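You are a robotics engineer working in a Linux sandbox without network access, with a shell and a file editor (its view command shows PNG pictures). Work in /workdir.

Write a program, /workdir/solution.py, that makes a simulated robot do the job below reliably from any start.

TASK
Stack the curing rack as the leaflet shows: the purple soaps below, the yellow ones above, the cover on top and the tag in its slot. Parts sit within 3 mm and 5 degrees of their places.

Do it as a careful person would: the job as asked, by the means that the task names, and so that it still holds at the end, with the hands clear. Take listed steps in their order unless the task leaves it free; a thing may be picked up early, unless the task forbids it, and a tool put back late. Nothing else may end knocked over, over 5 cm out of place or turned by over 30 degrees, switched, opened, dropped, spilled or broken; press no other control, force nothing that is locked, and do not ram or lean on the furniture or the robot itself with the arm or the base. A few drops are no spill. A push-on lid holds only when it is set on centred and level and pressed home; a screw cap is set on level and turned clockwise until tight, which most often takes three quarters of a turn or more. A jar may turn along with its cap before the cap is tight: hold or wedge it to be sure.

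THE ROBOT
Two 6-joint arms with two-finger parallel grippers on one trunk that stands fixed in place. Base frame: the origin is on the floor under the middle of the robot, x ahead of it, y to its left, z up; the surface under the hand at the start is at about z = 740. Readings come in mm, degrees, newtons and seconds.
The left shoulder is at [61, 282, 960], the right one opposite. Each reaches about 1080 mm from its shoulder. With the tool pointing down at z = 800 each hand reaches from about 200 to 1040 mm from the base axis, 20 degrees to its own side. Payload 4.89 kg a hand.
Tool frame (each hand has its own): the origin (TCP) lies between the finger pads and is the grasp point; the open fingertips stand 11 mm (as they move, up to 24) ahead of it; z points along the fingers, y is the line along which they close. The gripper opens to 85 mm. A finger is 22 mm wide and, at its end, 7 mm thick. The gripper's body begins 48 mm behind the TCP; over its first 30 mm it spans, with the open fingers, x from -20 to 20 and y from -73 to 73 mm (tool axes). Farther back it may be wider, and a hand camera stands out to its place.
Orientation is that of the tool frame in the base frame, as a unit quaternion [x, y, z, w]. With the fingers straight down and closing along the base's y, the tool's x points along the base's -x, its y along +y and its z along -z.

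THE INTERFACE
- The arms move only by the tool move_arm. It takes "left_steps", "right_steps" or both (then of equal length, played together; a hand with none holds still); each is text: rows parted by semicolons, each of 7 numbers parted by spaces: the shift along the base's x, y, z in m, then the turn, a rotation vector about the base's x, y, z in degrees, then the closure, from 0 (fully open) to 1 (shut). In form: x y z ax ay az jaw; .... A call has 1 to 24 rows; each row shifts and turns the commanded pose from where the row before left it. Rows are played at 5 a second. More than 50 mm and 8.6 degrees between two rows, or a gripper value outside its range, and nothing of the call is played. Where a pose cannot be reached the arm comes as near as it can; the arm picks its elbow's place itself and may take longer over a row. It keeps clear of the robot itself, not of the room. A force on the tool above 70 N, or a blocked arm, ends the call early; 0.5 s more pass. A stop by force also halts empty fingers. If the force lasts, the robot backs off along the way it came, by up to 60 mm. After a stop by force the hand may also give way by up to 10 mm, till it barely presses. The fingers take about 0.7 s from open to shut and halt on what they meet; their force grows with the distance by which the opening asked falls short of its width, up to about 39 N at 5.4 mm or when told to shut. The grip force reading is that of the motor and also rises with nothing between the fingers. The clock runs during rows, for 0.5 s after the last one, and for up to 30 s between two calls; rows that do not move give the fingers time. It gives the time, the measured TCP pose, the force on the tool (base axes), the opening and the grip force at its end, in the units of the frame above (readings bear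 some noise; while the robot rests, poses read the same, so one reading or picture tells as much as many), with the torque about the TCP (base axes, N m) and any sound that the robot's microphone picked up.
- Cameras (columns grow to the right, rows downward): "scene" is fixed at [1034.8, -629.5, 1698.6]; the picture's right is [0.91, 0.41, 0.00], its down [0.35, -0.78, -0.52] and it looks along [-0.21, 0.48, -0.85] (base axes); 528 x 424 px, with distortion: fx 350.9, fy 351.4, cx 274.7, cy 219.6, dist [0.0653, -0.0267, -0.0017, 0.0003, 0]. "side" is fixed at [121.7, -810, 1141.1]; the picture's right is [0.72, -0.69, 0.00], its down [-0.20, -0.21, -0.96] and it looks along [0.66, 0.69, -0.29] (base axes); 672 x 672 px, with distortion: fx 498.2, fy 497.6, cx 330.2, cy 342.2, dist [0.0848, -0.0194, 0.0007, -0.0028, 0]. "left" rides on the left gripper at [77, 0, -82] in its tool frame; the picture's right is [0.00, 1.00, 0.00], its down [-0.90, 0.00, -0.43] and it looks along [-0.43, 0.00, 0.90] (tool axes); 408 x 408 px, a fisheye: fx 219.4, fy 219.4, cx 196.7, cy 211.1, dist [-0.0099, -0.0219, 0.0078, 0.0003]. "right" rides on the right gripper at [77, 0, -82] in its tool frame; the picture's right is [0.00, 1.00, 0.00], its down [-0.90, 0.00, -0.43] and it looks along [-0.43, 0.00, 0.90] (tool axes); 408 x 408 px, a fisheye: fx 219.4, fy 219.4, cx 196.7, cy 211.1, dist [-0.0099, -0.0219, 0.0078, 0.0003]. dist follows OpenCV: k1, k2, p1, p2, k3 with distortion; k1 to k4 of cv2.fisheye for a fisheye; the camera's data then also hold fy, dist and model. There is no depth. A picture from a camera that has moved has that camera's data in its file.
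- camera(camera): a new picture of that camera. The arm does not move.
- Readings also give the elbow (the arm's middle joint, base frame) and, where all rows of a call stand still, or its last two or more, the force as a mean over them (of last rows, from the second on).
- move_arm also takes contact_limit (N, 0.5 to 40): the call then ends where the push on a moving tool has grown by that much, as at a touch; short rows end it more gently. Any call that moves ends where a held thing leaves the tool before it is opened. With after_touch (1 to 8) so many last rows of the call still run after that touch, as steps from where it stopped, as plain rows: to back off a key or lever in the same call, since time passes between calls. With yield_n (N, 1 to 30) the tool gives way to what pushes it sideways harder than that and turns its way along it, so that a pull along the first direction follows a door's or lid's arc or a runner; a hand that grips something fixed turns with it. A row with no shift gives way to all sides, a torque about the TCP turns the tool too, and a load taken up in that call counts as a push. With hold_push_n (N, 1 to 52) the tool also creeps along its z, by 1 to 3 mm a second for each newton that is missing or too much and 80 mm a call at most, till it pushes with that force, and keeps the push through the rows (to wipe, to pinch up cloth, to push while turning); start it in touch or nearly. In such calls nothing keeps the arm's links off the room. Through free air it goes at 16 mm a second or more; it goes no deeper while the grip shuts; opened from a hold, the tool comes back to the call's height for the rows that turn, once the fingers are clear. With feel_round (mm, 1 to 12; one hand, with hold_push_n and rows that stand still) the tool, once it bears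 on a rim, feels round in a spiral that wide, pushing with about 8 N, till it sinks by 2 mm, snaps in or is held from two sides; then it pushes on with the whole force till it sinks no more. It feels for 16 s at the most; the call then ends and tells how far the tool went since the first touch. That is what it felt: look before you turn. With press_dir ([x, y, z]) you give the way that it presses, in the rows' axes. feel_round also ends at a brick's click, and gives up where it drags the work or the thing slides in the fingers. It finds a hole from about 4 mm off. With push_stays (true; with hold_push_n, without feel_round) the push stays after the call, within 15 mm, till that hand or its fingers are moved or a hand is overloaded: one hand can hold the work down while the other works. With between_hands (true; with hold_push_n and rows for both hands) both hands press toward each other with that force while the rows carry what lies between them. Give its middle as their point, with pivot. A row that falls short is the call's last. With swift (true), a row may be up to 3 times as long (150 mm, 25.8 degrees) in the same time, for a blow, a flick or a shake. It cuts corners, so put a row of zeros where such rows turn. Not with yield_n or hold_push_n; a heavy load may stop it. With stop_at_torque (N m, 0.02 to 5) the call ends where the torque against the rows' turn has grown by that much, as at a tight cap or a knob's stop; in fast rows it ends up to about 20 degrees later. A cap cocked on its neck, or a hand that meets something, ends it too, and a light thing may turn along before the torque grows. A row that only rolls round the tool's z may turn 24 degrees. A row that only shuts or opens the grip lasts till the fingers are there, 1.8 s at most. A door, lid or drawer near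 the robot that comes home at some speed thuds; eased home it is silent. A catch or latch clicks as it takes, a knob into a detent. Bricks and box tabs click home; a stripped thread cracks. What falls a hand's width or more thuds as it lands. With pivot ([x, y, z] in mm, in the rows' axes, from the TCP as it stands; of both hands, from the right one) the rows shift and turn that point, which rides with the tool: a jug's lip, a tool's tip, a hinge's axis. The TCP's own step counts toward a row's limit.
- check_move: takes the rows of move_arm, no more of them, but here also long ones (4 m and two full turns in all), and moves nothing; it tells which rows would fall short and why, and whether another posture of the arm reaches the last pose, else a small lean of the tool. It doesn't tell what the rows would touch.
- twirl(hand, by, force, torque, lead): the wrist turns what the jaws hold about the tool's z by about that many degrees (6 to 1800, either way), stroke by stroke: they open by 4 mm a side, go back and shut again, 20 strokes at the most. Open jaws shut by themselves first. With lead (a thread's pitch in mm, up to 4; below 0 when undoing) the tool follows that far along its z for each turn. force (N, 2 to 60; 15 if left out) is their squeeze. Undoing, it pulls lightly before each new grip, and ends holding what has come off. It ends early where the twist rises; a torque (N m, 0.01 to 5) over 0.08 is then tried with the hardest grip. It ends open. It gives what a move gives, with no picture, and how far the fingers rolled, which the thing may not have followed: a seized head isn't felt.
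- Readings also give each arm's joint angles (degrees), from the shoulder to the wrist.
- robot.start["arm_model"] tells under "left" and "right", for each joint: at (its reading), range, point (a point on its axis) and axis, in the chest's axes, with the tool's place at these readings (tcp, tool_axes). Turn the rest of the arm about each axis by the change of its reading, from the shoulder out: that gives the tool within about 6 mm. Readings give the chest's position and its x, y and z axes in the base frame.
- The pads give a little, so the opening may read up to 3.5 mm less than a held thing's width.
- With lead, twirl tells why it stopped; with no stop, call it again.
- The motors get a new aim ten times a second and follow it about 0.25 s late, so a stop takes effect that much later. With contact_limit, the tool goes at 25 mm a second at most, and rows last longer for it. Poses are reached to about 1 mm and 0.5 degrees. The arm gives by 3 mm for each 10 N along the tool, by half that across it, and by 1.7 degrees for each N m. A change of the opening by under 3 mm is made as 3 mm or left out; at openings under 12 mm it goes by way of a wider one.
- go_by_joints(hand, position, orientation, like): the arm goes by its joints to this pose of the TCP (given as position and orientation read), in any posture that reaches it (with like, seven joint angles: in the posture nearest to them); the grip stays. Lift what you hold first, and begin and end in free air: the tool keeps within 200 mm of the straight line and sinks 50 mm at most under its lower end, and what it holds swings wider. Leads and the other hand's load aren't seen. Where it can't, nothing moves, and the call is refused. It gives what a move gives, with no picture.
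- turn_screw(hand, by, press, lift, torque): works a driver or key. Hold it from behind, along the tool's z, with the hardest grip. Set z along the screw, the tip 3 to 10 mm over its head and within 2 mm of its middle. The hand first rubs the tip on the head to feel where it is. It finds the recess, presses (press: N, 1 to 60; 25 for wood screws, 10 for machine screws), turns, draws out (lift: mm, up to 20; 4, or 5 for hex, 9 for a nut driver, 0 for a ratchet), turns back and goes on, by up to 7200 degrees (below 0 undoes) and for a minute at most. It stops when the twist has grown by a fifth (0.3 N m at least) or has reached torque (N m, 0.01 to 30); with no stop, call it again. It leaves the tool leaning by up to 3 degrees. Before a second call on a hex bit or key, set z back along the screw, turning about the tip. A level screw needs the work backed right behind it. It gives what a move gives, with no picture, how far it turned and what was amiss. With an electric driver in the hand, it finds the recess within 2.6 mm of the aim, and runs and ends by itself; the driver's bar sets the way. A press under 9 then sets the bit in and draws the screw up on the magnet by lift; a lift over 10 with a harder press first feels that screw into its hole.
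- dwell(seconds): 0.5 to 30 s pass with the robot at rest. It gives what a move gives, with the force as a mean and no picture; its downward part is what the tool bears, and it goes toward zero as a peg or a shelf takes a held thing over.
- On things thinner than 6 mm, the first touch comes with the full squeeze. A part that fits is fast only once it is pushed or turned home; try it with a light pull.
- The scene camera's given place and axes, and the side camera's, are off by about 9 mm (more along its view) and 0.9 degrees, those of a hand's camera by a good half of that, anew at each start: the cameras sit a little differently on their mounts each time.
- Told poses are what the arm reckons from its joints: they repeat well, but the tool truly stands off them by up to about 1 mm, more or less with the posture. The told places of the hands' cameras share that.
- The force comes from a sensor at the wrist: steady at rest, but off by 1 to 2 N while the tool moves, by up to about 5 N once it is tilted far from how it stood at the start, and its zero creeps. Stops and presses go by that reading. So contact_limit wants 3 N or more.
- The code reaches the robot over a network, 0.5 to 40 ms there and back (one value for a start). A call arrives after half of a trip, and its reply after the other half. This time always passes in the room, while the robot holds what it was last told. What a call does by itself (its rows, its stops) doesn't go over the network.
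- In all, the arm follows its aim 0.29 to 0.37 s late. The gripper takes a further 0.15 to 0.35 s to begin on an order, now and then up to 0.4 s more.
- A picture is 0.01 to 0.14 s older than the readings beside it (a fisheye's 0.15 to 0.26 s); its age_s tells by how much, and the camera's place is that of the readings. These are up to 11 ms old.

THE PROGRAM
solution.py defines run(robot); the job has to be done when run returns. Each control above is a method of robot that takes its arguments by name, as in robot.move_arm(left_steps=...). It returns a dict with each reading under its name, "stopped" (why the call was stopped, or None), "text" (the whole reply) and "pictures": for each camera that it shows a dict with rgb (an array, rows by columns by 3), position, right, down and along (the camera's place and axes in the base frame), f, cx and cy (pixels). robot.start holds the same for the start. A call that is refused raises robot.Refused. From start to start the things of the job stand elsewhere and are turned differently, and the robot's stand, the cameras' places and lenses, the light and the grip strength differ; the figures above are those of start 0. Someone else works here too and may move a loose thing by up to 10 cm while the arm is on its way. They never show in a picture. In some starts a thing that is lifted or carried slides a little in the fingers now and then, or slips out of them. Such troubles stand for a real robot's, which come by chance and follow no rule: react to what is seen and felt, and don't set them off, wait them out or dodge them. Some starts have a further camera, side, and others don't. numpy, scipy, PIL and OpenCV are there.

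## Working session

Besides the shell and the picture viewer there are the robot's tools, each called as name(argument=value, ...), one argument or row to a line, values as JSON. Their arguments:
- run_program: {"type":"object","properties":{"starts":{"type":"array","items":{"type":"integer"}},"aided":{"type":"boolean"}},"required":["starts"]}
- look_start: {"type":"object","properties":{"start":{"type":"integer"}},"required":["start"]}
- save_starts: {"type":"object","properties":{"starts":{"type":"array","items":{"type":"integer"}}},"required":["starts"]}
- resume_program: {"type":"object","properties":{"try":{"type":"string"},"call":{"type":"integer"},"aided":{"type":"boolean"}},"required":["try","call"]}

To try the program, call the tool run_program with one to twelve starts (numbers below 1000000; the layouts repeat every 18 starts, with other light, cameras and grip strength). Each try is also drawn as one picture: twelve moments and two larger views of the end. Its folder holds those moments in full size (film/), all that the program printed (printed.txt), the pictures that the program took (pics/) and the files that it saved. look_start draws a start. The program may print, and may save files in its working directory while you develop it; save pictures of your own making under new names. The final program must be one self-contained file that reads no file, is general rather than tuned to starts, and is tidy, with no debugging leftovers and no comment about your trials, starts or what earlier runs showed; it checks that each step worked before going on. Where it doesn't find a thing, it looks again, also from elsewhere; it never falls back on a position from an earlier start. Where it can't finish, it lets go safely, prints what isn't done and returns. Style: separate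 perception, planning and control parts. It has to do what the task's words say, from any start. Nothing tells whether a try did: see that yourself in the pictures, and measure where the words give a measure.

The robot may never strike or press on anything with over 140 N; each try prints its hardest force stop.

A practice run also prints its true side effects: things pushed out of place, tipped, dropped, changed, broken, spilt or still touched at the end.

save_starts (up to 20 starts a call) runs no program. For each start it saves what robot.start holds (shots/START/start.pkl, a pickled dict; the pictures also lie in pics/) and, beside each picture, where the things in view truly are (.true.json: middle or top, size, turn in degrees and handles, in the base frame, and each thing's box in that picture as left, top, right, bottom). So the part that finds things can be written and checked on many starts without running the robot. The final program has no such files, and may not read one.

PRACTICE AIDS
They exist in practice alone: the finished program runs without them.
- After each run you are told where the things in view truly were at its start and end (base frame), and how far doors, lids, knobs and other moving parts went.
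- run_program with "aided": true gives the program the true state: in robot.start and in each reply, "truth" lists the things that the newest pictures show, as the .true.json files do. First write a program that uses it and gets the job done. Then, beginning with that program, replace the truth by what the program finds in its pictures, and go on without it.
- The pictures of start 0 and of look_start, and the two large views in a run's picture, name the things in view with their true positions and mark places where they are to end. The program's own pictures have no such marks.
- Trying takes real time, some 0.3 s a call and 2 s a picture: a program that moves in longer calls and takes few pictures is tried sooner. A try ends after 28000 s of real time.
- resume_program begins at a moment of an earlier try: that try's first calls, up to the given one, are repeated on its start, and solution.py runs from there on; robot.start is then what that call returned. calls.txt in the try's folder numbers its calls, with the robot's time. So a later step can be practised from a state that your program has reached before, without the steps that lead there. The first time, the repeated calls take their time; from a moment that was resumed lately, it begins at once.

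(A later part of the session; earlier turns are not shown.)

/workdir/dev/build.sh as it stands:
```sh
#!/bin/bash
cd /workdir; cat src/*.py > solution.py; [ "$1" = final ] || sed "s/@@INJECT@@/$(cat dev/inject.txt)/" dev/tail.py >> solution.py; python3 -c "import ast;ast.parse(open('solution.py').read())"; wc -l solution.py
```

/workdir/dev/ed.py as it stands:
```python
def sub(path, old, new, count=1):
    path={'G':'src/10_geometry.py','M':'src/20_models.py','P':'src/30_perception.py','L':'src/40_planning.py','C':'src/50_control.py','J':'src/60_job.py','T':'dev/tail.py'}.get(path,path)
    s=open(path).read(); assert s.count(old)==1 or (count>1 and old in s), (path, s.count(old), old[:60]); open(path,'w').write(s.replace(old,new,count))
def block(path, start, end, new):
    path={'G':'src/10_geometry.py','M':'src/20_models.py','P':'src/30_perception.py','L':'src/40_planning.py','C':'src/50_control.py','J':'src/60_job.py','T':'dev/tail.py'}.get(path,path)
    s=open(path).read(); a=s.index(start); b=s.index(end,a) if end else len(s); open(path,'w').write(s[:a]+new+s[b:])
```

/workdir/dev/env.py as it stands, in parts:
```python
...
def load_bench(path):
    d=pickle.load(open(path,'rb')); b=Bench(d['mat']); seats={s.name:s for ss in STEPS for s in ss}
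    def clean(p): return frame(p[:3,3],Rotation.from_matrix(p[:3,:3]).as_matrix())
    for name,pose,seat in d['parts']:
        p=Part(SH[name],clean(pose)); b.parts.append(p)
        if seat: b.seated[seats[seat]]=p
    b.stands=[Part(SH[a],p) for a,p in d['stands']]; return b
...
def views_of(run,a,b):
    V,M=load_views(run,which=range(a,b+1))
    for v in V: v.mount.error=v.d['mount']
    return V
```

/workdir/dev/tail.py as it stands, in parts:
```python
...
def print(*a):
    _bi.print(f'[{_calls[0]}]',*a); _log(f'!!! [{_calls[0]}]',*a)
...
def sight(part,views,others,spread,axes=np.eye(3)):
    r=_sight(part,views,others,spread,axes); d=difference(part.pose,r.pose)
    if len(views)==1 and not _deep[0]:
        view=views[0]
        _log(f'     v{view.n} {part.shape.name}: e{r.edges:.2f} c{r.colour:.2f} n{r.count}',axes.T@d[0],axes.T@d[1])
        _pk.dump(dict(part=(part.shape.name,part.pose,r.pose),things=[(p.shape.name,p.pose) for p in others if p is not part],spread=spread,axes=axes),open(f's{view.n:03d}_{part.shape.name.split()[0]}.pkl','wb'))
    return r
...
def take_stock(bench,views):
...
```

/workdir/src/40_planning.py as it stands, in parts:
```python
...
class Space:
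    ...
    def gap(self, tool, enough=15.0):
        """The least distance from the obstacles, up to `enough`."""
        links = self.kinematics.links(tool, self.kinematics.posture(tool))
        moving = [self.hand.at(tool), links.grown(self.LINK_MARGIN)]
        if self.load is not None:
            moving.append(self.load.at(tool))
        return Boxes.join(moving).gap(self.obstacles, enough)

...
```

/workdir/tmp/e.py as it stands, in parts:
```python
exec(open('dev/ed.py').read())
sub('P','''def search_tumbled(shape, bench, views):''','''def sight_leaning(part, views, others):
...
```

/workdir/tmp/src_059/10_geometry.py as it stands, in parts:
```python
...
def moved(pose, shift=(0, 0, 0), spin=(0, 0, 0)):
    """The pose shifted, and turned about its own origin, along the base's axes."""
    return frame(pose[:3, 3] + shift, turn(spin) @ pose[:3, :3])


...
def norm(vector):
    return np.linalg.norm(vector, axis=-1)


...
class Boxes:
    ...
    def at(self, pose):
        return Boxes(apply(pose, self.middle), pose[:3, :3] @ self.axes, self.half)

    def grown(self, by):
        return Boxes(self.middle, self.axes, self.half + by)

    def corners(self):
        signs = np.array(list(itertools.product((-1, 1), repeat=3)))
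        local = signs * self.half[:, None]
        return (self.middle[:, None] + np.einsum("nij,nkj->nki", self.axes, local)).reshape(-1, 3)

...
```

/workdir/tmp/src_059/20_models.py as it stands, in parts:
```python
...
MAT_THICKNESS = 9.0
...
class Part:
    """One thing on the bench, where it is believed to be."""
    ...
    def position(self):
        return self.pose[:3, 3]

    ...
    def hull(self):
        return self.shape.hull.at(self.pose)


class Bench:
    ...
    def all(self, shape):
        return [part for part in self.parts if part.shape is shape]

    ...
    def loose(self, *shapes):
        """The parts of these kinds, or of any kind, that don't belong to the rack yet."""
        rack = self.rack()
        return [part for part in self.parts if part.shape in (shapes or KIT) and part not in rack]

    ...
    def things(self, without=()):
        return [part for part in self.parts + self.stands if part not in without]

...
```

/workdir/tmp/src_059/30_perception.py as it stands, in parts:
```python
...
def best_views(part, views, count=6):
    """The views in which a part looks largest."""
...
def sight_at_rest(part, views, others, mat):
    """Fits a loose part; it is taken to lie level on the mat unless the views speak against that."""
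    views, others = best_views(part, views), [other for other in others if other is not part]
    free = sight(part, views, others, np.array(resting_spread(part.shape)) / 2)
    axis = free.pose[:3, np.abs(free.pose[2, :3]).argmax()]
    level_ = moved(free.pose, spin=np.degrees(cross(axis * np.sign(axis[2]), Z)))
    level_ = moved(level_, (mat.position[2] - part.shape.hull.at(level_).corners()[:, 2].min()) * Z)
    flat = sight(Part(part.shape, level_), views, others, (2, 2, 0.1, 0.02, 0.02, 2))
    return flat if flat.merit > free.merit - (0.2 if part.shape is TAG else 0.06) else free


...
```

run_program(
  starts=[477,495,513,531,549,567],
)

```text
start 477: the program ran to its end; ended at 706 s after 288 calls; force stops 0; side effects: none; picture: runs/060_start477/film.png
truly, at the start (base frame, mm): curing rack base middle [838.0, -28.0, 766.0], turned -90.0 degrees; fresh lavender soap middle [781.0, 260.0, 762.0], turned 176.0 degrees; rack post middle [714.0, 68.0, 795.0], turned -90.0 degrees; fresh lavender soap middle [753.0, 412.0, 760.0], turned 90.0 degrees; rack post middle [714.0, 123.0, 795.0], turned -90.0 degrees; fresh lavender soap middle [822.0, 405.0, 762.0], turned 90.0 degrees; rack post middle [715.0, 178.0, 795.0], turned -90.0 degrees; fresh lavender soap middle [804.0, 332.0, 778.0], turned -93.0 degrees; rack post middle [715.0, 233.0, 795.0], turned -90.0 degrees; fresh lemongrass soap middle [800.0, -208.0, 778.0], turned -87.0 degrees; rack post middle [713.0, -122.0, 795.0], turned -90.0 degrees; fresh lemongrass soap middle [800.0, -268.0, 778.0], turned -92.0 degrees; rack post middle [712.0, -177.0, 795.0], turned -90.0 degrees; fresh lemongrass soap middle [745.0, -446.0, 762.0], turned -95.0 degrees; rack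 post middle [712.0, -232.0, 795.0], turned -90.0 degrees; fresh lemongrass soap middle [728.0, -358.0, 762.0], turned 176.0 degrees
truly, at the end (base frame, mm): curing rack base middle [838.0, -28.0, 766.0], turned -90.0 degrees; fresh lavender soap middle [839.0, -51.0, 800.0], turned 90.0 degrees; rack post middle [714.0, 68.0, 795.0], turned -90.0 degrees; fresh lavender soap middle [839.0, -3.0, 800.0], turned 90.0 degrees; rack post middle [714.0, 123.0, 795.0], turned -90.0 degrees; fresh lavender soap middle [838.0, -100.0, 800.0], turned -90.0 degrees; rack post middle [715.0, 178.0, 795.0], turned -90.0 degrees; fresh lavender soap middle [839.0, 45.0, 800.0], turned -90.0 degrees; rack post middle [715.0, 233.0, 795.0], turned -90.0 degrees; fresh lemongrass soap middle [800.0, -208.0, 778.0], turned -87.0 degrees; rack post middle [713.0, -122.0, 795.0], turned -90.0 degrees; fresh lemongrass soap middle [800.0, -268.0, 778.0], turned -92.0 degrees; rack post middle [712.0, -177.0, 795.0], turned -90.0 degrees; fresh lemongrass soap middle [745.0, -446.0, 762.0], turned -95.0 degrees; rack post middle [712.0, -232.0, 795.0], turned -90.0 degrees; fresh lemongrass soap middle [728.0, -358.0, 762.0], turned 176.0 degrees
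[288] Traceback (most recent call last):
  File "solution.py", line 2608, in run
    try: _run(R())
         ~~~~^^^^^
  File "solution.py", line 2457, in run
    job.work()
    ~~~~~~~~^^
  File "solution.py", line 2434, in work
    self.step()
    ~~~~~~~~~^^
  File "solution.py", line 2588, in _step
    if self.bench.waiting()[0].shape is POST: raise RuntimeError('purple soaps done')
                                              ^^^^^^^^^^^^^^^^^^^^^^^^^^^^^^^^^^^^^^^
RuntimeError: purple soaps done

start 495: the program ran to its end; ended at 690 s after 273 calls; force stops 0; side effects: none; picture: runs/060_start495/film.png
truly, at the start (base frame, mm): curing rack base middle [838.0, -28.0, 766.0], turned -90.0 degrees; fresh lavender soap middle [781.0, 260.0, 762.0], turned 176.0 degrees; rack post middle [714.0, 68.0, 795.0], turned -90.0 degrees; fresh lavender soap middle [753.0, 412.0, 760.0], turned 90.0 degrees; rack post middle [714.0, 123.0, 795.0], turned -90.0 degrees; fresh lavender soap middle [822.0, 405.0, 762.0], turned 90.0 degrees; rack post middle [715.0, 178.0, 795.0], turned -90.0 degrees; fresh lavender soap middle [804.0, 332.0, 778.0], turned -93.0 degrees; rack post middle [715.0, 233.0, 795.0], turned -90.0 degrees; fresh lemongrass soap middle [800.0, -208.0, 778.0], turned -87.0 degrees; rack post middle [713.0, -122.0, 795.0], turned -90.0 degrees; fresh lemongrass soap middle [800.0, -268.0, 778.0], turned -92.0 degrees; rack post middle [712.0, -177.0, 795.0], turned -90.0 degrees; fresh lemongrass soap middle [745.0, -446.0, 762.0], turned -95.0 degrees; rack post middle [712.0, -232.0, 795.0], turned -90.0 degrees; fresh lemongrass soap middle [728.0, -358.0, 762.0], turned 176.0 degrees
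truly, at the end (base frame, mm): curing rack base middle [838.0, -28.0, 766.0], turned -90.0 degrees; fresh lavender soap middle [838.0, -51.0, 800.0], turned 90.0 degrees; rack post middle [714.0, 68.0, 795.0], turned -90.0 degrees; fresh lavender soap middle [839.0, -3.0, 800.0], turned 90.0 degrees; rack post middle [714.0, 123.0, 795.0], turned -90.0 degrees; fresh lavender soap middle [839.0, -100.0, 800.0], turned -90.0 degrees; rack post middle [715.0, 178.0, 795.0], turned -90.0 degrees; fresh lavender soap middle [838.0, 45.0, 800.0], turned -90.0 degrees; rack post middle [715.0, 233.0, 795.0], turned -90.0 degrees; fresh lemongrass soap middle [800.0, -208.0, 778.0], turned -87.0 degrees; rack post middle [713.0, -122.0, 795.0], turned -90.0 degrees; fresh lemongrass soap middle [800.0, -268.0, 778.0], turned -92.0 degrees; rack post middle [712.0, -177.0, 795.0], turned -90.0 degrees; fresh lemongrass soap middle [745.0, -446.0, 762.0], turned -95.0 degrees; rack post middle [712.0, -232.0, 795.0], turned -90.0 degrees; fresh lemongrass soap middle [728.0, -358.0, 762.0], turned 176.0 degrees
[273] Traceback (most recent call last):
  File "solution.py", line 2608, in run
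    try: _run(R())
         ~~~~^^^^^
  File "solution.py", line 2457, in run
    job.work()
    ~~~~~~~~^^
  File "solution.py", line 2434, in work
    self.step()
    ~~~~~~~~~^^
  File "solution.py", line 2588, in _step
    if self.bench.waiting()[0].shape is POST: raise RuntimeError('purple soaps done')
                                              ^^^^^^^^^^^^^^^^^^^^^^^^^^^^^^^^^^^^^^^
RuntimeError: purple soaps done

start 513: the program ran to its end; ended at 666 s after 266 calls; force stops 0; side effects: none; picture: runs/060_start513/film.png
truly, at the start (base frame, mm): curing rack base middle [838.0, -27.0, 766.0], turned -90.0 degrees; fresh lavender soap middle [781.0, 260.0, 762.0], turned 176.0 degrees; rack post middle [714.0, 68.0, 795.0], turned -90.0 degrees; fresh lavender soap middle [753.0, 412.0, 760.0], turned 90.0 degrees; rack post middle [714.0, 123.0, 795.0], turned -90.0 degrees; fresh lavender soap middle [822.0, 405.0, 762.0], turned 90.0 degrees; rack post middle [715.0, 178.0, 795.0], turned -90.0 degrees; fresh lavender soap middle [804.0, 333.0, 778.0], turned -93.0 degrees; rack post middle [715.0, 233.0, 795.0], turned -90.0 degrees; fresh lemongrass soap middle [800.0, -207.0, 778.0], turned -87.0 degrees; rack post middle [713.0, -122.0, 795.0], turned -90.0 degrees; fresh lemongrass soap middle [800.0, -267.0, 778.0], turned -92.0 degrees; rack post middle [713.0, -177.0, 795.0], turned -90.0 degrees; fresh lemongrass soap middle [745.0, -446.0, 762.0], turned -95.0 degrees; rack post middle [712.0, -232.0, 795.0], turned -90.0 degrees; fresh lemongrass soap middle [729.0, -358.0, 762.0], turned 176.0 degrees
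truly, at the end (base frame, mm): curing rack base middle [838.0, -27.0, 766.0], turned -90.0 degrees; fresh lavender soap middle [838.0, -51.0, 800.0], turned 90.0 degrees; rack post middle [714.0, 68.0, 795.0], turned -90.0 degrees; fresh lavender soap middle [838.0, -99.0, 800.0], turned -90.0 degrees; rack post middle [714.0, 123.0, 795.0], turned -90.0 degrees; fresh lavender soap middle [839.0, -3.0, 800.0], turned -90.0 degrees; rack post middle [715.0, 178.0, 795.0], turned -90.0 degrees; fresh lavender soap middle [839.0, 45.0, 800.0], turned -90.0 degrees; rack post middle [715.0, 233.0, 795.0], turned -90.0 degrees; fresh lemongrass soap middle [800.0, -207.0, 778.0], turned -87.0 degrees; rack post middle [713.0, -122.0, 795.0], turned -90.0 degrees; fresh lemongrass soap middle [800.0, -267.0, 778.0], turned -92.0 degrees; rack post middle [713.0, -177.0, 795.0], turned -90.0 degrees; fresh lemongrass soap middle [745.0, -446.0, 762.0], turned -95.0 degrees; rack post middle [712.0, -232.0, 795.0], turned -90.0 degrees; fresh lemongrass soap middle [729.0, -358.0, 762.0], turned 176.0 degrees
[266] Traceback (most recent call last):
  File "solution.py", line 2608, in run
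    try: _run(R())
         ~~~~^^^^^
  File "solution.py", line 2457, in run
    job.work()
    ~~~~~~~~^^
  File "solution.py", line 2434, in work
    self.step()
    ~~~~~~~~~^^
  File "solution.py", line 2588, in _step
    if self.bench.waiting()[0].shape is POST: raise RuntimeError('purple soaps done')
                                              ^^^^^^^^^^^^^^^^^^^^^^^^^^^^^^^^^^^^^^^
RuntimeError: purple soaps done

start 531: the program ran to its end; ended at 728 s after 284 calls; force stops 0; side effects: none; picture: runs/060_start531/film.png
truly, at the start (base frame, mm): curing rack base middle [838.0, -28.0, 766.0], turned -90.0 degrees; fresh lavender soap middle [781.0, 260.0, 762.0], turned 176.0 degrees; rack post middle [714.0, 68.0, 795.0], turned -90.0 degrees; fresh lavender soap middle [753.0, 412.0, 760.0], turned 90.0 degrees; rack post middle [714.0, 123.0, 795.0], turned -90.0 degrees; fresh lavender soap middle [822.0, 405.0, 762.0], turned 90.0 degrees; rack post middle [715.0, 178.0, 795.0], turned -90.0 degrees; fresh lavender soap middle [804.0, 332.0, 778.0], turned -93.0 degrees; rack post middle [715.0, 233.0, 795.0], turned -90.0 degrees; fresh lemongrass soap middle [800.0, -208.0, 778.0], turned -87.0 degrees; rack post middle [713.0, -122.0, 795.0], turned -90.0 degrees; fresh lemongrass soap middle [800.0, -268.0, 778.0], turned -92.0 degrees; rack post middle [712.0, -177.0, 795.0], turned -90.0 degrees; fresh lemongrass soap middle [745.0, -446.0, 762.0], turned -95.0 degrees; rack post middle [712.0, -232.0, 795.0], turned -90.0 degrees; fresh lemongrass soap middle [728.0, -358.0, 762.0], turned 176.0 degrees
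truly, at the end (base frame, mm): curing rack base middle [838.0, -28.0, 766.0], turned -90.0 degrees; fresh lavender soap middle [839.0, -51.0, 800.0], turned 89.0 degrees; rack post middle [714.0, 68.0, 795.0], turned -90.0 degrees; fresh lavender soap middle [839.0, -4.0, 800.0], turned 90.0 degrees; rack post middle [714.0, 123.0, 795.0], turned -90.0 degrees; fresh lavender soap middle [838.0, -100.0, 800.0], turned -91.0 degrees; rack post middle [715.0, 178.0, 795.0], turned -90.0 degrees; fresh lavender soap middle [839.0, 45.0, 800.0], turned -90.0 degrees; rack post middle [715.0, 233.0, 795.0], turned -90.0 degrees; fresh lemongrass soap middle [800.0, -208.0, 778.0], turned -87.0 degrees; rack post middle [713.0, -122.0, 795.0], turned -90.0 degrees; fresh lemongrass soap middle [800.0, -268.0, 778.0], turned -92.0 degrees; rack post middle [712.0, -177.0, 795.0], turned -90.0 degrees; fresh lemongrass soap middle [745.0, -446.0, 762.0], turned -95.0 degrees; rack post middle [712.0, -232.0, 795.0], turned -90.0 degrees; fresh lemongrass soap middle [728.0, -358.0, 762.0], turned 176.0 degrees
[284] Traceback (most recent call last):
  File "solution.py", line 2608, in run
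    try: _run(R())
         ~~~~^^^^^
  File "solution.py", line 2457, in run
    job.work()
    ~~~~~~~~^^
  File "solution.py", line 2434, in work
    self.step()
    ~~~~~~~~~^^
  File "solution.py", line 2588, in _step
    if self.bench.waiting()[0].shape is POST: raise RuntimeError('purple soaps done')
                                              ^^^^^^^^^^^^^^^^^^^^^^^^^^^^^^^^^^^^^^^
RuntimeError: purple soaps done

start 549: the program ran to its end; ended at 709 s after 277 calls; force stops 0; side effects: none; picture: runs/060_start549/film.png
truly, at the start (base frame, mm): curing rack base middle [838.0, -27.0, 766.0], turned -90.0 degrees; fresh lavender soap middle [781.0, 260.0, 762.0], turned 176.0 degrees; rack post middle [714.0, 68.0, 795.0], turned -90.0 degrees; fresh lavender soap middle [753.0, 412.0, 760.0], turned 90.0 degrees; rack post middle [714.0, 123.0, 795.0], turned -90.0 degrees; fresh lavender soap middle [822.0, 405.0, 762.0], turned 90.0 degrees; rack post middle [715.0, 178.0, 795.0], turned -90.0 degrees; fresh lavender soap middle [804.0, 333.0, 778.0], turned -93.0 degrees; rack post middle [715.0, 233.0, 795.0], turned -90.0 degrees; fresh lemongrass soap middle [800.0, -207.0, 778.0], turned -87.0 degrees; rack post middle [713.0, -122.0, 795.0], turned -90.0 degrees; fresh lemongrass soap middle [800.0, -267.0, 778.0], turned -92.0 degrees; rack post middle [713.0, -177.0, 795.0], turned -90.0 degrees; fresh lemongrass soap middle [745.0, -446.0, 762.0], turned -95.0 degrees; rack post middle [712.0, -232.0, 795.0], turned -90.0 degrees; fresh lemongrass soap middle [729.0, -358.0, 762.0], turned 176.0 degrees
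truly, at the end (base frame, mm): curing rack base middle [838.0, -27.0, 766.0], turned -90.0 degrees; fresh lavender soap middle [839.0, -51.0, 800.0], turned 90.0 degrees; rack post middle [714.0, 68.0, 795.0], turned -90.0 degrees; fresh lavender soap middle [839.0, -4.0, 800.0], turned 90.0 degrees; rack post middle [714.0, 123.0, 795.0], turned -90.0 degrees; fresh lavender soap middle [838.0, -100.0, 800.0], turned -91.0 degrees; rack post middle [715.0, 178.0, 795.0], turned -90.0 degrees; fresh lavender soap middle [839.0, 45.0, 800.0], turned -91.0 degrees; rack post middle [715.0, 233.0, 795.0], turned -90.0 degrees; fresh lemongrass soap middle [800.0, -207.0, 778.0], turned -87.0 degrees; rack post middle [713.0, -122.0, 795.0], turned -90.0 degrees; fresh lemongrass soap middle [800.0, -267.0, 778.0], turned -92.0 degrees; rack post middle [713.0, -177.0, 795.0], turned -90.0 degrees; fresh lemongrass soap middle [745.0, -446.0, 762.0], turned -95.0 degrees; rack post middle [712.0, -232.0, 795.0], turned -90.0 degrees; fresh lemongrass soap middle [729.0, -358.0, 762.0], turned 176.0 degrees
[277] Traceback (most recent call last):
  File "solution.py", line 2608, in run
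    try: _run(R())
         ~~~~^^^^^
  File "solution.py", line 2457, in run
    job.work()
    ~~~~~~~~^^
  File "solution.py", line 2434, in work
    self.step()
    ~~~~~~~~~^^
  File "solution.py", line 2588, in _step
    if self.bench.waiting()[0].shape is POST: raise RuntimeError('purple soaps done')
                                              ^^^^^^^^^^^^^^^^^^^^^^^^^^^^^^^^^^^^^^^
RuntimeError: purple soaps done

start 567: the program ran to its end; ended at 732 s after 287 calls; force stops 0; side effects: none; picture: runs/060_start567/film.png
truly, at the start (base frame, mm): curing rack base middle [838.0, -28.0, 766.0], turned -90.0 degrees; fresh lavender soap middle [781.0, 260.0, 762.0], turned 176.0 degrees; rack post middle [714.0, 68.0, 795.0], turned -90.0 degrees; fresh lavender soap middle [753.0, 412.0, 760.0], turned 90.0 degrees; rack post middle [714.0, 123.0, 795.0], turned -90.0 degrees; fresh lavender soap middle [822.0, 405.0, 762.0], turned 90.0 degrees; rack post middle [715.0, 178.0, 795.0], turned -90.0 degrees; fresh lavender soap middle [804.0, 332.0, 778.0], turned -93.0 degrees; rack post middle [715.0, 233.0, 795.0], turned -90.0 degrees; fresh lemongrass soap middle [800.0, -208.0, 778.0], turned -87.0 degrees; rack post middle [713.0, -122.0, 795.0], turned -90.0 degrees; fresh lemongrass soap middle [800.0, -268.0, 778.0], turned -92.0 degrees; rack post middle [712.0, -177.0, 795.0], turned -90.0 degrees; fresh lemongrass soap middle [745.0, -446.0, 762.0], turned -95.0 degrees; rack post middle [712.0, -232.0, 795.0], turned -90.0 degrees; fresh lemongrass soap middle [728.0, -358.0, 762.0], turned 176.0 degrees
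truly, at the end (base frame, mm): curing rack base middle [838.0, -28.0, 766.0], turned -90.0 degrees; fresh lavender soap middle [839.0, -51.0, 800.0], turned 89.0 degrees; rack post middle [714.0, 68.0, 795.0], turned -90.0 degrees; fresh lavender soap middle [838.0, -4.0, 800.0], turned 90.0 degrees; rack post middle [714.0, 123.0, 795.0], turned -90.0 degrees; fresh lavender soap middle [838.0, -100.0, 800.0], turned -91.0 degrees; rack post middle [715.0, 178.0, 795.0], turned -90.0 degrees; fresh lavender soap middle [839.0, 44.0, 800.0], turned -90.0 degrees; rack post middle [715.0, 233.0, 795.0], turned -90.0 degrees; fresh lemongrass soap middle [800.0, -208.0, 778.0], turned -87.0 degrees; rack post middle [713.0, -122.0, 795.0], turned -90.0 degrees; fresh lemongrass soap middle [800.0, -268.0, 778.0], turned -92.0 degrees; rack post middle [712.0, -177.0, 795.0], turned -90.0 degrees; fresh lemongrass soap middle [745.0, -446.0, 762.0], turned -96.0 degrees; rack post middle [712.0, -232.0, 795.0], turned -90.0 degrees; fresh lemongrass soap middle [728.0, -358.0, 762.0], turned 3.0 degrees
[287] Traceback (most recent call last):
  File "solution.py", line 2608, in run
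    try: _run(R())
         ~~~~^^^^^
  File "solution.py", line 2457, in run
    job.work()
    ~~~~~~~~^^
  File "solution.py", line 2434, in work
    self.step()
    ~~~~~~~~~^^
  File "solution.py", line 2588, in _step
    if self.bench.waiting()[0].shape is POST: raise RuntimeError('purple soaps done')
                                              ^^^^^^^^^^^^^^^^^^^^^^^^^^^^^^^^^^^^^^^
RuntimeError: purple soaps done
```

```bash
cd /workdir; for r in runs/060_*; do echo == $r; grep -E "^(PUSH|move|stock|!!!|   (lost|new|shifted|stop|sound|tumbled))" $r/log.txt | tail -n +6 | cut -c1-150; done
```

```text
== runs/060_start477
move [160] t414 purple soap [753. 412. 761.] None left 0.0 [-0.03  0.26 -0.97] [-0.03  0.26 -0.97] cpu8
PUSH purple soap [753.9 412.9 761.3] by [-5.5 54.7  0. ] pointing [-0.03  0.26 -0.97]
stock [203] v46-59 lacking {} stands 9
   shifted purple soap [748. 468. 761.] [ 2.4 -3.5  0.8]
PUSHED True [-3.1 51.2  0.8] off [ 4.5 10.6]
move [203] t484 purple soap [822. 405. 763.] None left 58.0 [-0.06  0.04 -1.  ] [-0.26 -0.   -0.97] cpu4
move [222] t517 purple soap [809. 254. 762.] purple soap 1 right 80.0 [-0.    0.71 -0.71] [ 0.    0.71 -0.71] cpu1
move [246] t567 purple soap [751. 464. 762.] None left 58.0 [-0.03  0.26 -0.97] [-0.22 -0.13 -0.97] cpu6
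move [266] t602 purple soap [774. 358. 762.] purple soap 3 left 80.0 [-0.41  0.71 -0.57] [-0.01 -0.57 -0.82] cpu1
!!! [288] Traceback (most recent call last):
== runs/060_start495
move [123] t344 purple soap [808. 255. 762.] purple soap 2 left 80.0 [-0.    0.71 -0.71] [-0.   -0.71 -0.71] cpu1
move [145] t387 purple soap [753. 412. 761.] None left 0.0 [-0.03  0.26 -0.97] [-0.03  0.26 -0.97] cpu8
PUSH purple soap [753.4 412.3 760.6] by [-6.8 54.6  0. ] pointing [-0.03  0.26 -0.97]
stock [188] v45-58 lacking {} stands 9
   shifted purple soap [747. 467. 761.] [ 2.  -4.3  1.4]
PUSHED True [-4.8 50.3  1.4] off [4.9 8.4]
move [188] t454 purple soap [822. 405. 761.] None left 58.0 [-0.05  0.07 -1.  ] [-0.26 -0.   -0.97] cpu4
move [207] t489 purple soap [808. 255. 762.] purple soap 1 right 80.0 [-0.    0.71 -0.71] [ 0.    0.71 -0.71] cpu1
move [231] t541 purple soap [749. 463. 762.] None left 58.0 [-0.03  0.26 -0.97] [-0.22 -0.13 -0.97] cpu6
move [251] t575 purple soap [773. 359. 762.] purple soap 3 left 80.0 [-0.41  0.71 -0.57] [-0.   -0.57 -0.82] cpu1
!!! [273] Traceback (most recent call last):
== runs/060_start513
move [143] t374 purple soap [821. 405. 762.] None left 0.0 [-0.06  0.25 -0.97] [-0.06  0.25 -0.97] cpu6
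PUSH purple soap [821.8 405.1 761.6] by [ 11.7 -53.7   0. ] pointing [-0.06  0.25 -0.97]
stock [186] v44-57 lacking {} stands 9
PUSHED True [ 12.2 -53.8   0.4] off [ 1.2 10.7]
move [186] t443 purple soap [834. 351. 762.] None left 80.0 [ 0.56  0.12 -0.82] [ 0.    0.82 -0.57] cpu4
move [203] t478 purple soap [808. 254. 778.] purple soap 3 left 26.0 [ 0.26 -0.   -0.97] [ 0.26 -0.   -0.97] cpu1
move [224] t512 purple soap [752. 412. 760.] None left 58.0 [-0.03  0.08 -1.  ] [-0.26  0.   -0.97] cpu3
move [242] t542 purple soap [808. 254. 762.] purple soap 1 right 80.0 [ 0.    0.71 -0.71] [ 0.    0.71 -0.71] cpu1
!!! [266] Traceback (most recent call last):
== runs/060_start531
move [156] t415 purple soap [754. 411. 761.] None left 0.0 [-0.03  0.26 -0.97] [-0.03  0.26 -0.97] cpu7
PUSH purple soap [754.  411.4 760.5] by [-7.  54.6  0. ] pointing [-0.03  0.26 -0.97]
stock [199] v46-59 lacking {} stands 9
   shifted purple soap [747. 466. 760.] [ 1.2 -3.8  1.6]
PUSHED True [-5.7 50.7  1.6] off [4.5 9.5]
move [199] t488 purple soap [823. 405. 761.] None left 58.0 [-0.05  0.07 -1.  ] [-0.26 -0.   -0.97] cpu4
move [218] t524 purple soap [809. 254. 762.] purple soap 1 right 80.0 [-0.    0.71 -0.71] [ 0.01  0.71 -0.71] cpu1
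move [242] t576 purple soap [748. 462. 762.] None left 58.0 [-0.03  0.26 -0.97] [-0.22 -0.13 -0.97] cpu6
move [262] t612 purple soap [773. 359. 762.] purple soap 3 left 80.0 [-0.41  0.71 -0.57] [-0.01 -0.57 -0.82] cpu1
!!! [284] Traceback (most recent call last):
== runs/060_start549
move [142] t377 purple soap [754. 411. 760.] None left 0.0 [-0.03  0.26 -0.97] [-0.03  0.26 -0.97] cpu8
PUSH purple soap [753.7 411.9 760.2] by [-6.2 54.6  0. ] pointing [-0.03  0.26 -0.97]
stock [185] v44-57 lacking {} stands 9
   shifted purple soap [747. 467. 760.] [ 2.5 -4.8  1.8]
PUSHED True [-3.8 49.8  1.8] off [5.2 9.2]
move [185] t443 purple soap [822. 405. 761.] None left 58.0 [-0.06  0.06 -1.  ] [-0.26 -0.   -0.97] cpu4
move [204] t480 purple soap [809. 253. 762.] purple soap 1 right 80.0 [-0.    0.71 -0.71] [ 0.    0.71 -0.71] cpu1
move [228] t530 purple soap [750. 462. 762.] None left 58.0 [-0.03  0.26 -0.97] [ 0.22  0.13 -0.97] cpu6
move [237] t549 purple soap [754. 458. 762.] None left 58.0 [-0.03  0.26 -0.97] [-0.22 -0.13 -0.97] cpu6
move [255] t582 purple soap [774. 357. 762.] purple soap 3 left 80.0 [-0.41  0.71 -0.57] [-0.01 -0.57 -0.82] cpu1
!!! [277] Traceback (most recent call last):
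== runs/060_start567
move [154] t404 purple soap [752. 410. 761.] None left 0.0 [-0.03  0.26 -0.97] [-0.03  0.26 -0.97] cpu7
PUSH purple soap [752.9 410.5 760.7] by [-7.1 54.5  0. ] pointing [-0.03  0.26 -0.97]
stock [197] v46-59 lacking {} stands 9
   lost purple soap [746. 465. 761.]
   new purple soap [749. 460. 752.] [ 0.03  1.   -0.06]
PUSHED False [-3.9 49.8 -8.6] off [10.6 11.7]
move [197] t478 purple soap [822. 404. 761.] None left 58.0 [-0.07  0.05 -1.  ] [-0.26 -0.   -0.97] cpu4
move [216] t514 purple soap [808. 254. 762.] purple soap 1 right 80.0 [-0.    0.71 -0.71] [ 0.    0.71 -0.71] cpu1
move [240] t567 purple soap [749. 460. 752.] None left 58.0 [-0.08  0.28 -0.96] [ 0.22  0.13 -0.97] cpu6
move [249] t586 purple soap [749. 461. 752.] None left 58.0 [-0.05  0.25 -0.97] [ 0.22  0.13 -0.97] cpu6
move [265] t615 purple soap [773. 359. 762.] purple soap 3 left 80.0 [-0.41  0.71 -0.57] [-0.   -0.57 -0.82] cpu1
!!! [287] Traceback (most recent call last):
```

```bash
cd /workdir && python3 - <<'EOF'
exec(open('dev/ed.py').read())
sub('P','''    """Fits a loose part; it is taken to lie level on the mat unless the views speak against that."""''',
'''    """Fits a loose part; it is taken to lie level on the mat, or beside it, unless the views speak against that."""''')
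sub('P','''    level_ = moved(level_, (mat.position[2] - part.shape.hull.at(level_).corners()[:, 2].min()) * Z)
''','''    hull = part.shape.hull.at(level_)
    floor = mat.position[2] - MAT_THICKNESS * (hull.gap(mat.hull().grown((0, 0, 200))) > 0)
    level_ = moved(level_, (floor - hull.corners()[:, 2].min()) * Z)
''')
EOF
cat > dev/t83.py <<'EOF'
# replays take_stock on logged look-rounds; prints what differs from the logged result
exec(open('dev/env.py').read())
import re
for run in sys.argv[1:]:
    for a,z in re.findall(r'stock \[\d+\] v(\d+)-(\d+)',open(f'runs/{run}/log.txt').read())[1:]:
        a,z=int(a),int(z)
        if z<a: continue
        V=views_of(run,a,z); b=load_bench(f'runs/{run}/b{a:03d}_before.pkl'); old=load_bench(f'runs/{run}/b{a:03d}_after.pkl')
        take_stock(b,V); out=[]
        for p in b.loose():
            q=min(old.all(p.shape),key=lambda q:norm(q.position-p.position),default=None)
            if q is None or norm(q.position-p.position)>1: out.append(f'{p.shape.name} {p.position.round(1)} was {q and q.position.round(1)} e{sight(p,best_views(p,V),b.things(),(.3,)*6).edges:.2f}/{q and sight(Part(q.shape,q.pose),best_views(p,V),b.things([p]),(.3,)*6).edges:.2f}')
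        print(run,a,len(b.parts),len(old.parts),out,flush=True)
EOF
export OMP_NUM_THREADS=1 OPENBLAS_NUM_THREADS=1
(timeout 560 python3 dev/t83.py 060_start477 060_start495 060_start513 060_start531 060_start549 060_start567 059_start420 > tmp/k0.txt 2>&1 & timeout 560 python3 dev/t83.py 059_start421 059_start441 059_start424 > tmp/k1.txt 2>&1; wait); cat tmp/k0.txt tmp/k1.txt | cut -c1-260
```

```text
060_start477 46 20 20 ['cover [ 956.4 -375.4  745.4] was [ 957.2 -374.7  744.9] e0.76/0.72', 'purple soap [748.5 462.8 753.1] was [750.8 464.1 762.1] e0.65/0.38', 'yellow soap [ 799.4 -208.7  778. ] was [ 800.1 -207.6  778. ] e0.82/0.70', 'yellow soap [ 743.6 
060_start495 45 20 20 ['purple soap [749.2 462.8 753. ] was [748.6 462.6 762. ] e0.67/0.37', 'yellow soap [ 744.8 -443.6  762. ] was [ 745.9 -444.8  762. ] e0.79/0.70', 'yellow soap [ 799.5 -265.4  778. ] was [ 800.5 -266.2  778. ] e0.89/0.82', 'post [713.8  6
060_start513 44 20 20 ['cover [ 957.2 -374.4  745.4] was [ 957.8 -373.5  744.4] e0.75/0.67', 'purple soap [752.9 410.7 760.6] was [752.4 411.7 760.2] e0.65/0.67', 'yellow soap [ 744.9 -446.5  762. ] was [ 745.3 -445.2  762. ] e0.84/0.77', 'yellow soap [ 800.8 
060_start531 46 20 20 ['cover [ 957.4 -375.8  745.2] was [ 956.6 -374.4  744.7] e0.83/0.68', 'purple soap [749.5 461.7 753. ] was [748.3 462.1 762. ] e0.66/0.36', 'yellow soap [ 745.3 -448.2  762. ] was [ 744.5 -446.   762. ] e0.84/0.48', 'yellow soap [ 800.6 
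060_start549 44 20 20 ['cover [ 956.6 -374.1  745.2] was [ 956.9 -375.1  744.8] e0.52/0.48', 'purple soap [750.  462.1 753. ] was [750.  461.7 762. ] e0.72/0.43', 'yellow soap [ 798.8 -205.7  778. ] was [ 800.3 -208.3  778. ] e0.60/0.19', 'yellow soap [ 743.8 
060_start567 46 20 20 ['cover [ 957.6 -374.   744.1] was [ 956.8 -374.1  744.8] e0.73/0.65', 'purple soap [750.1 460.5 753. ] was [749.  460.3 752.1] e0.65/0.77', 'yellow soap [ 745.8 -445.7  762. ] was [ 744.4 -445.6  762. ] e0.81/0.74', 'yellow soap [ 800.3 
059_start420 26 20 20 ['cover [ 947.  -312.6  749. ] was [ 949.1 -312.8  749. ] e0.64/0.45', 'purple soap [843.6 164.7 762. ] was [844.9 164.3 762. ] e0.68/0.61', 'purple soap [737.3 317.2 762. ] was [737.6 316.1 762. ] e0.67/0.65', 'yellow soap [ 811.5 -193.1
059_start420 42 20 20 ['cover [ 947.2 -311.6  749. ] was [ 948.4 -313.1  749. ] e0.65/0.52', 'yellow soap [ 812.4 -192.8  778. ] was [ 813.3 -194.   778. ] e0.73/0.58', 'yellow soap [ 835.6 -373.8  762. ] was [ 836.7 -375.5  762. ] e0.69/0.54', 'yellow soap [ 
059_start420 56 20 20 ['cover [ 947.2 -311.9  749. ] was [ 949.2 -313.   749. ] e0.65/0.42', 'purple soap [762.6 346.4 762. ] was [762.9 346.1 760.8] e0.77/0.75', 'yellow soap [ 811.9 -192.7  778. ] was [ 813.7 -193.9  778. ] e0.75/0.47', 'yellow soap [ 825.9 
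059_start420 138 20 20 ['cover [ 947.7 -311.8  747.1] was [ 948.4 -313.   749. ] e0.68/0.43', 'yellow soap [ 812.1 -192.9  779.2] was [ 813.5 -193.9  778. ] e0.71/0.51', 'yellow soap [ 825.  -432.1  762. ] was [ 826.5 -434.2  761.1] e0.76/0.51', 'yellow soap [
059_start420 155 20 20 ['cover [ 947.5 -312.3  749. ] was [ 949.1 -312.9  749. ] e0.66/0.48', 'yellow soap [ 811.8 -192.8  778. ] was [ 813.3 -193.6  778. ] e0.74/0.58', 'yellow soap [ 825.6 -433.3  762. ] was [ 827.  -434.1  762. ] e0.77/0.50', 'yellow soap [
059_start420 217 20 20 ['cover [ 947.2 -311.4  749. ] was [ 948.7 -312.7  749. ] e0.68/0.52', 'post [ 758.7 -240.8  795. ] was [ 760.1 -241.9  795. ] e0.62/0.46']
059_start421 26 20 20 []
059_start421 42 20 20 ['tray [857.3 329.7 747.5] was [857.4 330.  749. ] e0.74/0.64', 'purple soap [717.4 334.5 776.7] was [717.5 335.2 778. ] e0.76/0.64', 'purple soap [746.  405.1 760.7] was [746.5 405.4 762. ] e0.71/0.66', 'purple soap [714.7 261.  762. ] w
059_start421 56 20 20 ['cover [ 858.8 -260.5  747.7] was [ 858.4 -259.9  749. ] e0.80/0.73', 'post [630.3 -60.  795. ] was [629.2 -59.7 795. ] e0.87/0.73']
059_start421 139 20 20 []
059_start441 26 20 20 ['cover [ 955.1 -373.4  744.9] was [ 957.  -373.6  744.6] e0.77/0.46', 'yellow soap [ 782.4 -448.2  762. ] was [ 784.1 -449.1  762. ] e0.86/0.57', 'yellow soap [ 799.2 -206.5  779.5] was [ 800.2 -206.6  778. ] e0.88/0.71', 'yellow soap [ 
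059_start441 42 20 20 ['cover [ 955.2 -373.1  743.8] was [ 956.6 -373.5  744.8] e0.73/0.53', 'yellow soap [ 782.  -448.1  762. ] was [ 783.8 -448.7  762. ] e0.87/0.56', 'yellow soap [ 798.5 -207.1  778. ] was [ 800.2 -206.9  778. ] e0.82/0.65', 'yellow soap [ 
059_start441 74 20 20 ['cover [ 955.2 -373.2  744.9] was [ 957.  -373.6  744.4] e0.73/0.45', 'purple soap [752.2 411.1 760.8] was [752.8 411.4 759.8] e0.76/0.69', 'yellow soap [ 782.1 -448.2  762. ] was [ 783.8 -449.   762. ] e0.84/0.53', 'yellow soap [ 799.1 
059_start441 182 20 20 ['cover [ 952.8 -372.9  749. ] was [ 955.  -373.4  749. ] e0.65/0.47']
059_start424 26 20 20 ['post [ 680.6 -169.2  795. ] was [ 680. -170.  795.] e0.61/0.55']
059_start424 42 20 20 ['cover [ 927.7 -292.4  749. ] was [ 927.3 -294.7  749. ] e0.63/0.53', 'yellow soap [ 768.1 -373.2  762. ] was [ 768.  -375.3  762. ] e0.69/0.41', 'yellow soap [ 768.5 -142.6  778. ] was [ 768.2 -144.9  778. ] e0.79/0.29', 'yellow soap [ 
059_start424 56 20 20 ['yellow soap [ 768.6 -374.9  762. ] was [ 767.8 -375.7  762. ] e0.85/0.74', 'yellow soap [ 769.  -144.3  778. ] was [ 768.1 -145.4  776.7] e0.78/0.75', 'yellow soap [ 734.7 -230.2  762. ] was [ 733.9 -230.8  762. ] e0.78/0.85', 'post [ 6
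059_start424 168 20 20 ['cover [ 927.6 -291.9  749. ] was [ 927.2 -294.3  749. ] e0.68/0.55', 'post [ 680.3 -221.9  795. ] was [ 680.1 -224.3  795. ] e0.60/0.39']
```

```bash
cd /workdir && dev/build.sh final && mkdir -p tmp/src_061 && cp src/*.py tmp/src_061/ && md5sum solution.py && diff tmp/final_050.py solution.py; awk 'length>120' solution.py | wc -l; python3 -m pyflakes solution.py 2>&1 | head
```

```text
2466 solution.py
52b3f2ab5449af55328b9e522a870f28  solution.py
1202c1202
<     """Fits a loose part; it is taken to lie level on the mat unless the views speak against that."""
---
>     """Fits a loose part; it is taken to lie level on the mat, or beside it, unless the views speak against that."""
1207c1207,1209
<     level_ = moved(level_, (mat.position[2] - part.shape.hull.at(level_).corners()[:, 2].min()) * Z)
---
>     hull = part.shape.hull.at(level_)
>     floor = mat.position[2] - MAT_THICKNESS * (hull.gap(mat.hull().grown((0, 0, 200))) > 0)
>     level_ = moved(level_, (floor - hull.corners()[:, 2].min()) * Z)
1446,1447c1448,1452
<         """The lowest free way from pose to pose as a list of legs, or None; a long one stays above the floor."""
<         at_start, at_goal = self.gap(start), self.gap(goal)
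---
>         """The lowest free way from pose to pose as a list of legs, or None.
> 
>         A long one stays above the floor. A short one may, if need be, come as near to things as its ends do.
>         """
>         at_start, at_goal, margins = self.gap(start), self.gap(goal), [15.0, 6.0]
1451c1456,1458
<         for wanted, rise in itertools.product((15.0, 6.0), range(0, 330, 30)):
---
>         elif 0 < min(at_start, at_goal) < 6:
>             margins.append(min(at_start, at_goal))
>         for wanted, rise in itertools.product(margins, range(0, 330, 30)):
1504a1512,1513
> PUSH = Grasp(None, 0.0, 0.0)  # stands for the shut fingers behind a part
> STANDOFF = 9.0  # how far behind it their tips come down; higher up they are thicker and leave half of that
1551a1561,1571
> def pushers(part, way, floor):
>     """Poses of the shut fingers behind a part, with their tips at a height, ready to push it along a level way."""
>     for lean, side in itertools.product((0, 15, -15, 30, -30), (1, -1)):
>         axes = turn(lean * cross(way, Z)) @ tool_axes(side * way, -Z)
>         tool = frame(part.position - fingertip(0) * axes[:, 2], axes)
>         tool = moved(tool, (floor - fingers(0).at(tool).corners()[:, 2].min()) * Z)
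>         while gripper(0).at(tool).gap(part.hull(), STANDOFF) < STANDOFF:
>             tool = moved(tool, -way)
>         yield tool
> 
> 
1641,1644d1660
<         def allowed(hold):
<             return not any(hold.hand == old.hand and norm((hold.pose - old.pose)[:3, 3]) < 1
<                            and np.abs(hold.tool - old.tool)[:3, :3].max() < 0.1 for old in self.barred)
< 
1649c1665,1669
<         return {key: hold for key, hold in self.known[request].items() if allowed(hold)}
---
>         return {key: hold for key, hold in self.known[request].items() if self._allowed(hold)}
> 
>     def _allowed(self, hold):
>         return not any(hold.hand == old.hand and norm((hold.pose - old.pose)[:3, 3]) < 1
>                        and np.abs(hold.tool - old.tool)[:3, :3].max() < 0.1 for old in self.barred)
1676,1677c1696
<                 berth = Space(kinematics, FURNITURE.at(self.bench.mat.pose), hand).gap(tool, 20.0)
<                 return opening, cost + 0.12 * (6.0 - gap) + 0.15 * (20.0 - berth)
---
>                 return opening, cost + 0.12 * (6.0 - gap) + self._nearness(kinematics, hand, tool)
1679a1699,1702
>     def _nearness(self, kinematics, hand, tool):
>         """A cost for how close a pose brings an arm to the furniture."""
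>         return 0.15 * (20.0 - Space(kinematics, FURNITURE.at(self.bench.mat.pose), hand).gap(tool, 20.0))
> 
1691,1696c1714,1718
<     def picks(self, part):
<         """The holds on a part where it rests; those like the ones that have failed cost more."""
<         def penalty(hold):
<             return sum(2.0 if old.grasp is hold.grasp else 1.2 for old in self.failed
<                        if old.hand == hold.hand and old.grasp.width == hold.grasp.width
<                        and norm((old.pose - hold.pose)[:3, 3]) < 10 and old.tool[:3, 2] @ hold.tool[:3, 2] > 0.9)
---
>     def _penalty(self, hold):
>         """What a hold costs more for being like those that have failed."""
>         return sum(2.0 if old.grasp is hold.grasp else 1.2 for old in self.failed
>                    if old.hand == hold.hand and old.grasp.width == hold.grasp.width
>                    and norm((old.pose - hold.pose)[:3, 3]) < 10 and old.tool[:3, 2] @ hold.tool[:3, 2] > 0.9)
1698c1720,1722
<         return {key: hold._replace(cost=hold.cost + penalty(hold))
---
>     def picks(self, part):
>         """The holds on a part where it rests."""
>         return {key: hold._replace(cost=hold.cost + self._penalty(hold))
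1759c1783
<         return (self._fill(parts, seats) or self._unblock(parts, seats)) if parts else None
---
>         return (self._fill(parts, seats) or self._unblock(parts, seats) or self._free(parts)) if parts else None
1822a1847,1878
>     def _free(self, parts):
>         """A push that brings a flat soap, which no hand can take, to where one can."""
>         stuck = [part for part in parts if part.shape in SOAPS and abs(part.pose[2, 1]) > 0.9 and not self.picks(part)]
>         moves = [move for part, axis, distance in itertools.product(stuck, (X, -X, Z, -Z), (35, 55))
>                  for move in self._pushes(part, unit(part.pose[:3, :3] @ axis * (1, 1, 0)), distance)
>                  if self._allowed(move.pick) and self._allowed(move.place)]
>         return min(moves, key=lambda move: move.pick.cost + self._penalty(move.pick) + move.place.cost, default=None)
> 
>     def _pushes(self, part, way, distance):
>         """The moves that push a part along a level way; the more holds there are on it at the end, the better."""
>         pose = moved(part.pose, distance * way)
>         takes = self.stops(part, pose) if self._slides(part, way, distance) else {}
>         for hand in self.hands if takes else []:
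>             kinematics = self.kinematics[hand]
>             space = Space(kinematics, self.obstacles(hand, [part]), gripper(0))
>             for start in pushers(part, way, self.bench.mat.position[2] + 4):
>                 tools = [moved(start, along * way) for along in np.linspace(0, STANDOFF + distance, 4)]
>                 cost = max(self._strain(kinematics, tool) + self._nearness(kinematics, space.hand, tool)
>                            for tool in tools)
>                 if cost < np.inf and all(space.shaft_gap(tool, 3.0) >= 3.0 for tool in tools):
>                     yield Move(part, Hold(hand, PUSH, start, 0.0, cost, part.pose),
>                                Hold(hand, PUSH, tools[-1], 0.0, 10 / len(takes), pose), None)
> 
>     def _slides(self, part, way, distance):
>         """Whether a part can slide so far, staying on the bench and meeting neither a thing nor the mat's edge."""
>         mat, corners, obstacles = self.bench.mat.pose, part.hull().corners(), self.bench.obstacles([part])
>         rides_up = corners[(corners - part.position) @ way > 0, 2].min() > mat[2, 3] - 3
>         hulls = [part.hull().at(frame(along * way)) for along in np.linspace(0, distance, 5)]
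>         free = all(hull.gap(things) >= min(hulls[0].gap(things), 2.0) - 1
>                    for things in [obstacles[2:]] + ([] if rides_up else [obstacles[:1]]) for hull in hulls[1:])
>         return free and (np.abs(apply(inverse(mat), part.position + distance * way)[:2]) < (150, 540)).all()
> 
2153c2209
<             if seen.colour < 0.2:
---
>             if seen.colour < 0.2 and seen.edges < 0.7:
2215,2217c2271,2273
<     def push_along(self, arm, part, width, shift):
<         """Pushes a part with the open fingers that stand to both sides of it, and centres them on it again."""
<         start, way, play = arm.aim, unit(shift), (arm.opening - width) / 2
---
>     def push_along(self, arm, part, play, shift):
>         """Pushes a part with a finger that stands so far behind it, and backs off by as much again."""
>         start, way = arm.aim, unit(shift)
2222a2279,2285
>     def nudge(self, arm, part, hold, goal):
>         """Goes down behind a part with the shut fingers, pushes it to a pose and looks where it has come to lie."""
>         self.crew.slide(arm, part.pose @ inverse(hold.pose) @ hold.tool, step=4, limit=self.TOUCH)
>         self.push_along(arm, part, STANDOFF / 2, difference(hold.pose, goal)[0])
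>         self.free_hands()
>         self.lookout.look_round()
> 
2229c2292
<             self.push_along(arm, part, hold.grasp.width, shove)
---
>             self.push_along(arm, part, (arm.opening - hold.grasp.width) / 2, shove)
2334c2397,2400
<         if self.approach(arm, move.part, move.pick):
---
>         there = self.approach(arm, move.part, move.pick)
>         if there and move.pick.grasp is PUSH:
>             self.nudge(arm, move.part, move.pick, move.place.pose)
>         elif there:
0
python3.13: No module named pyflakes
```

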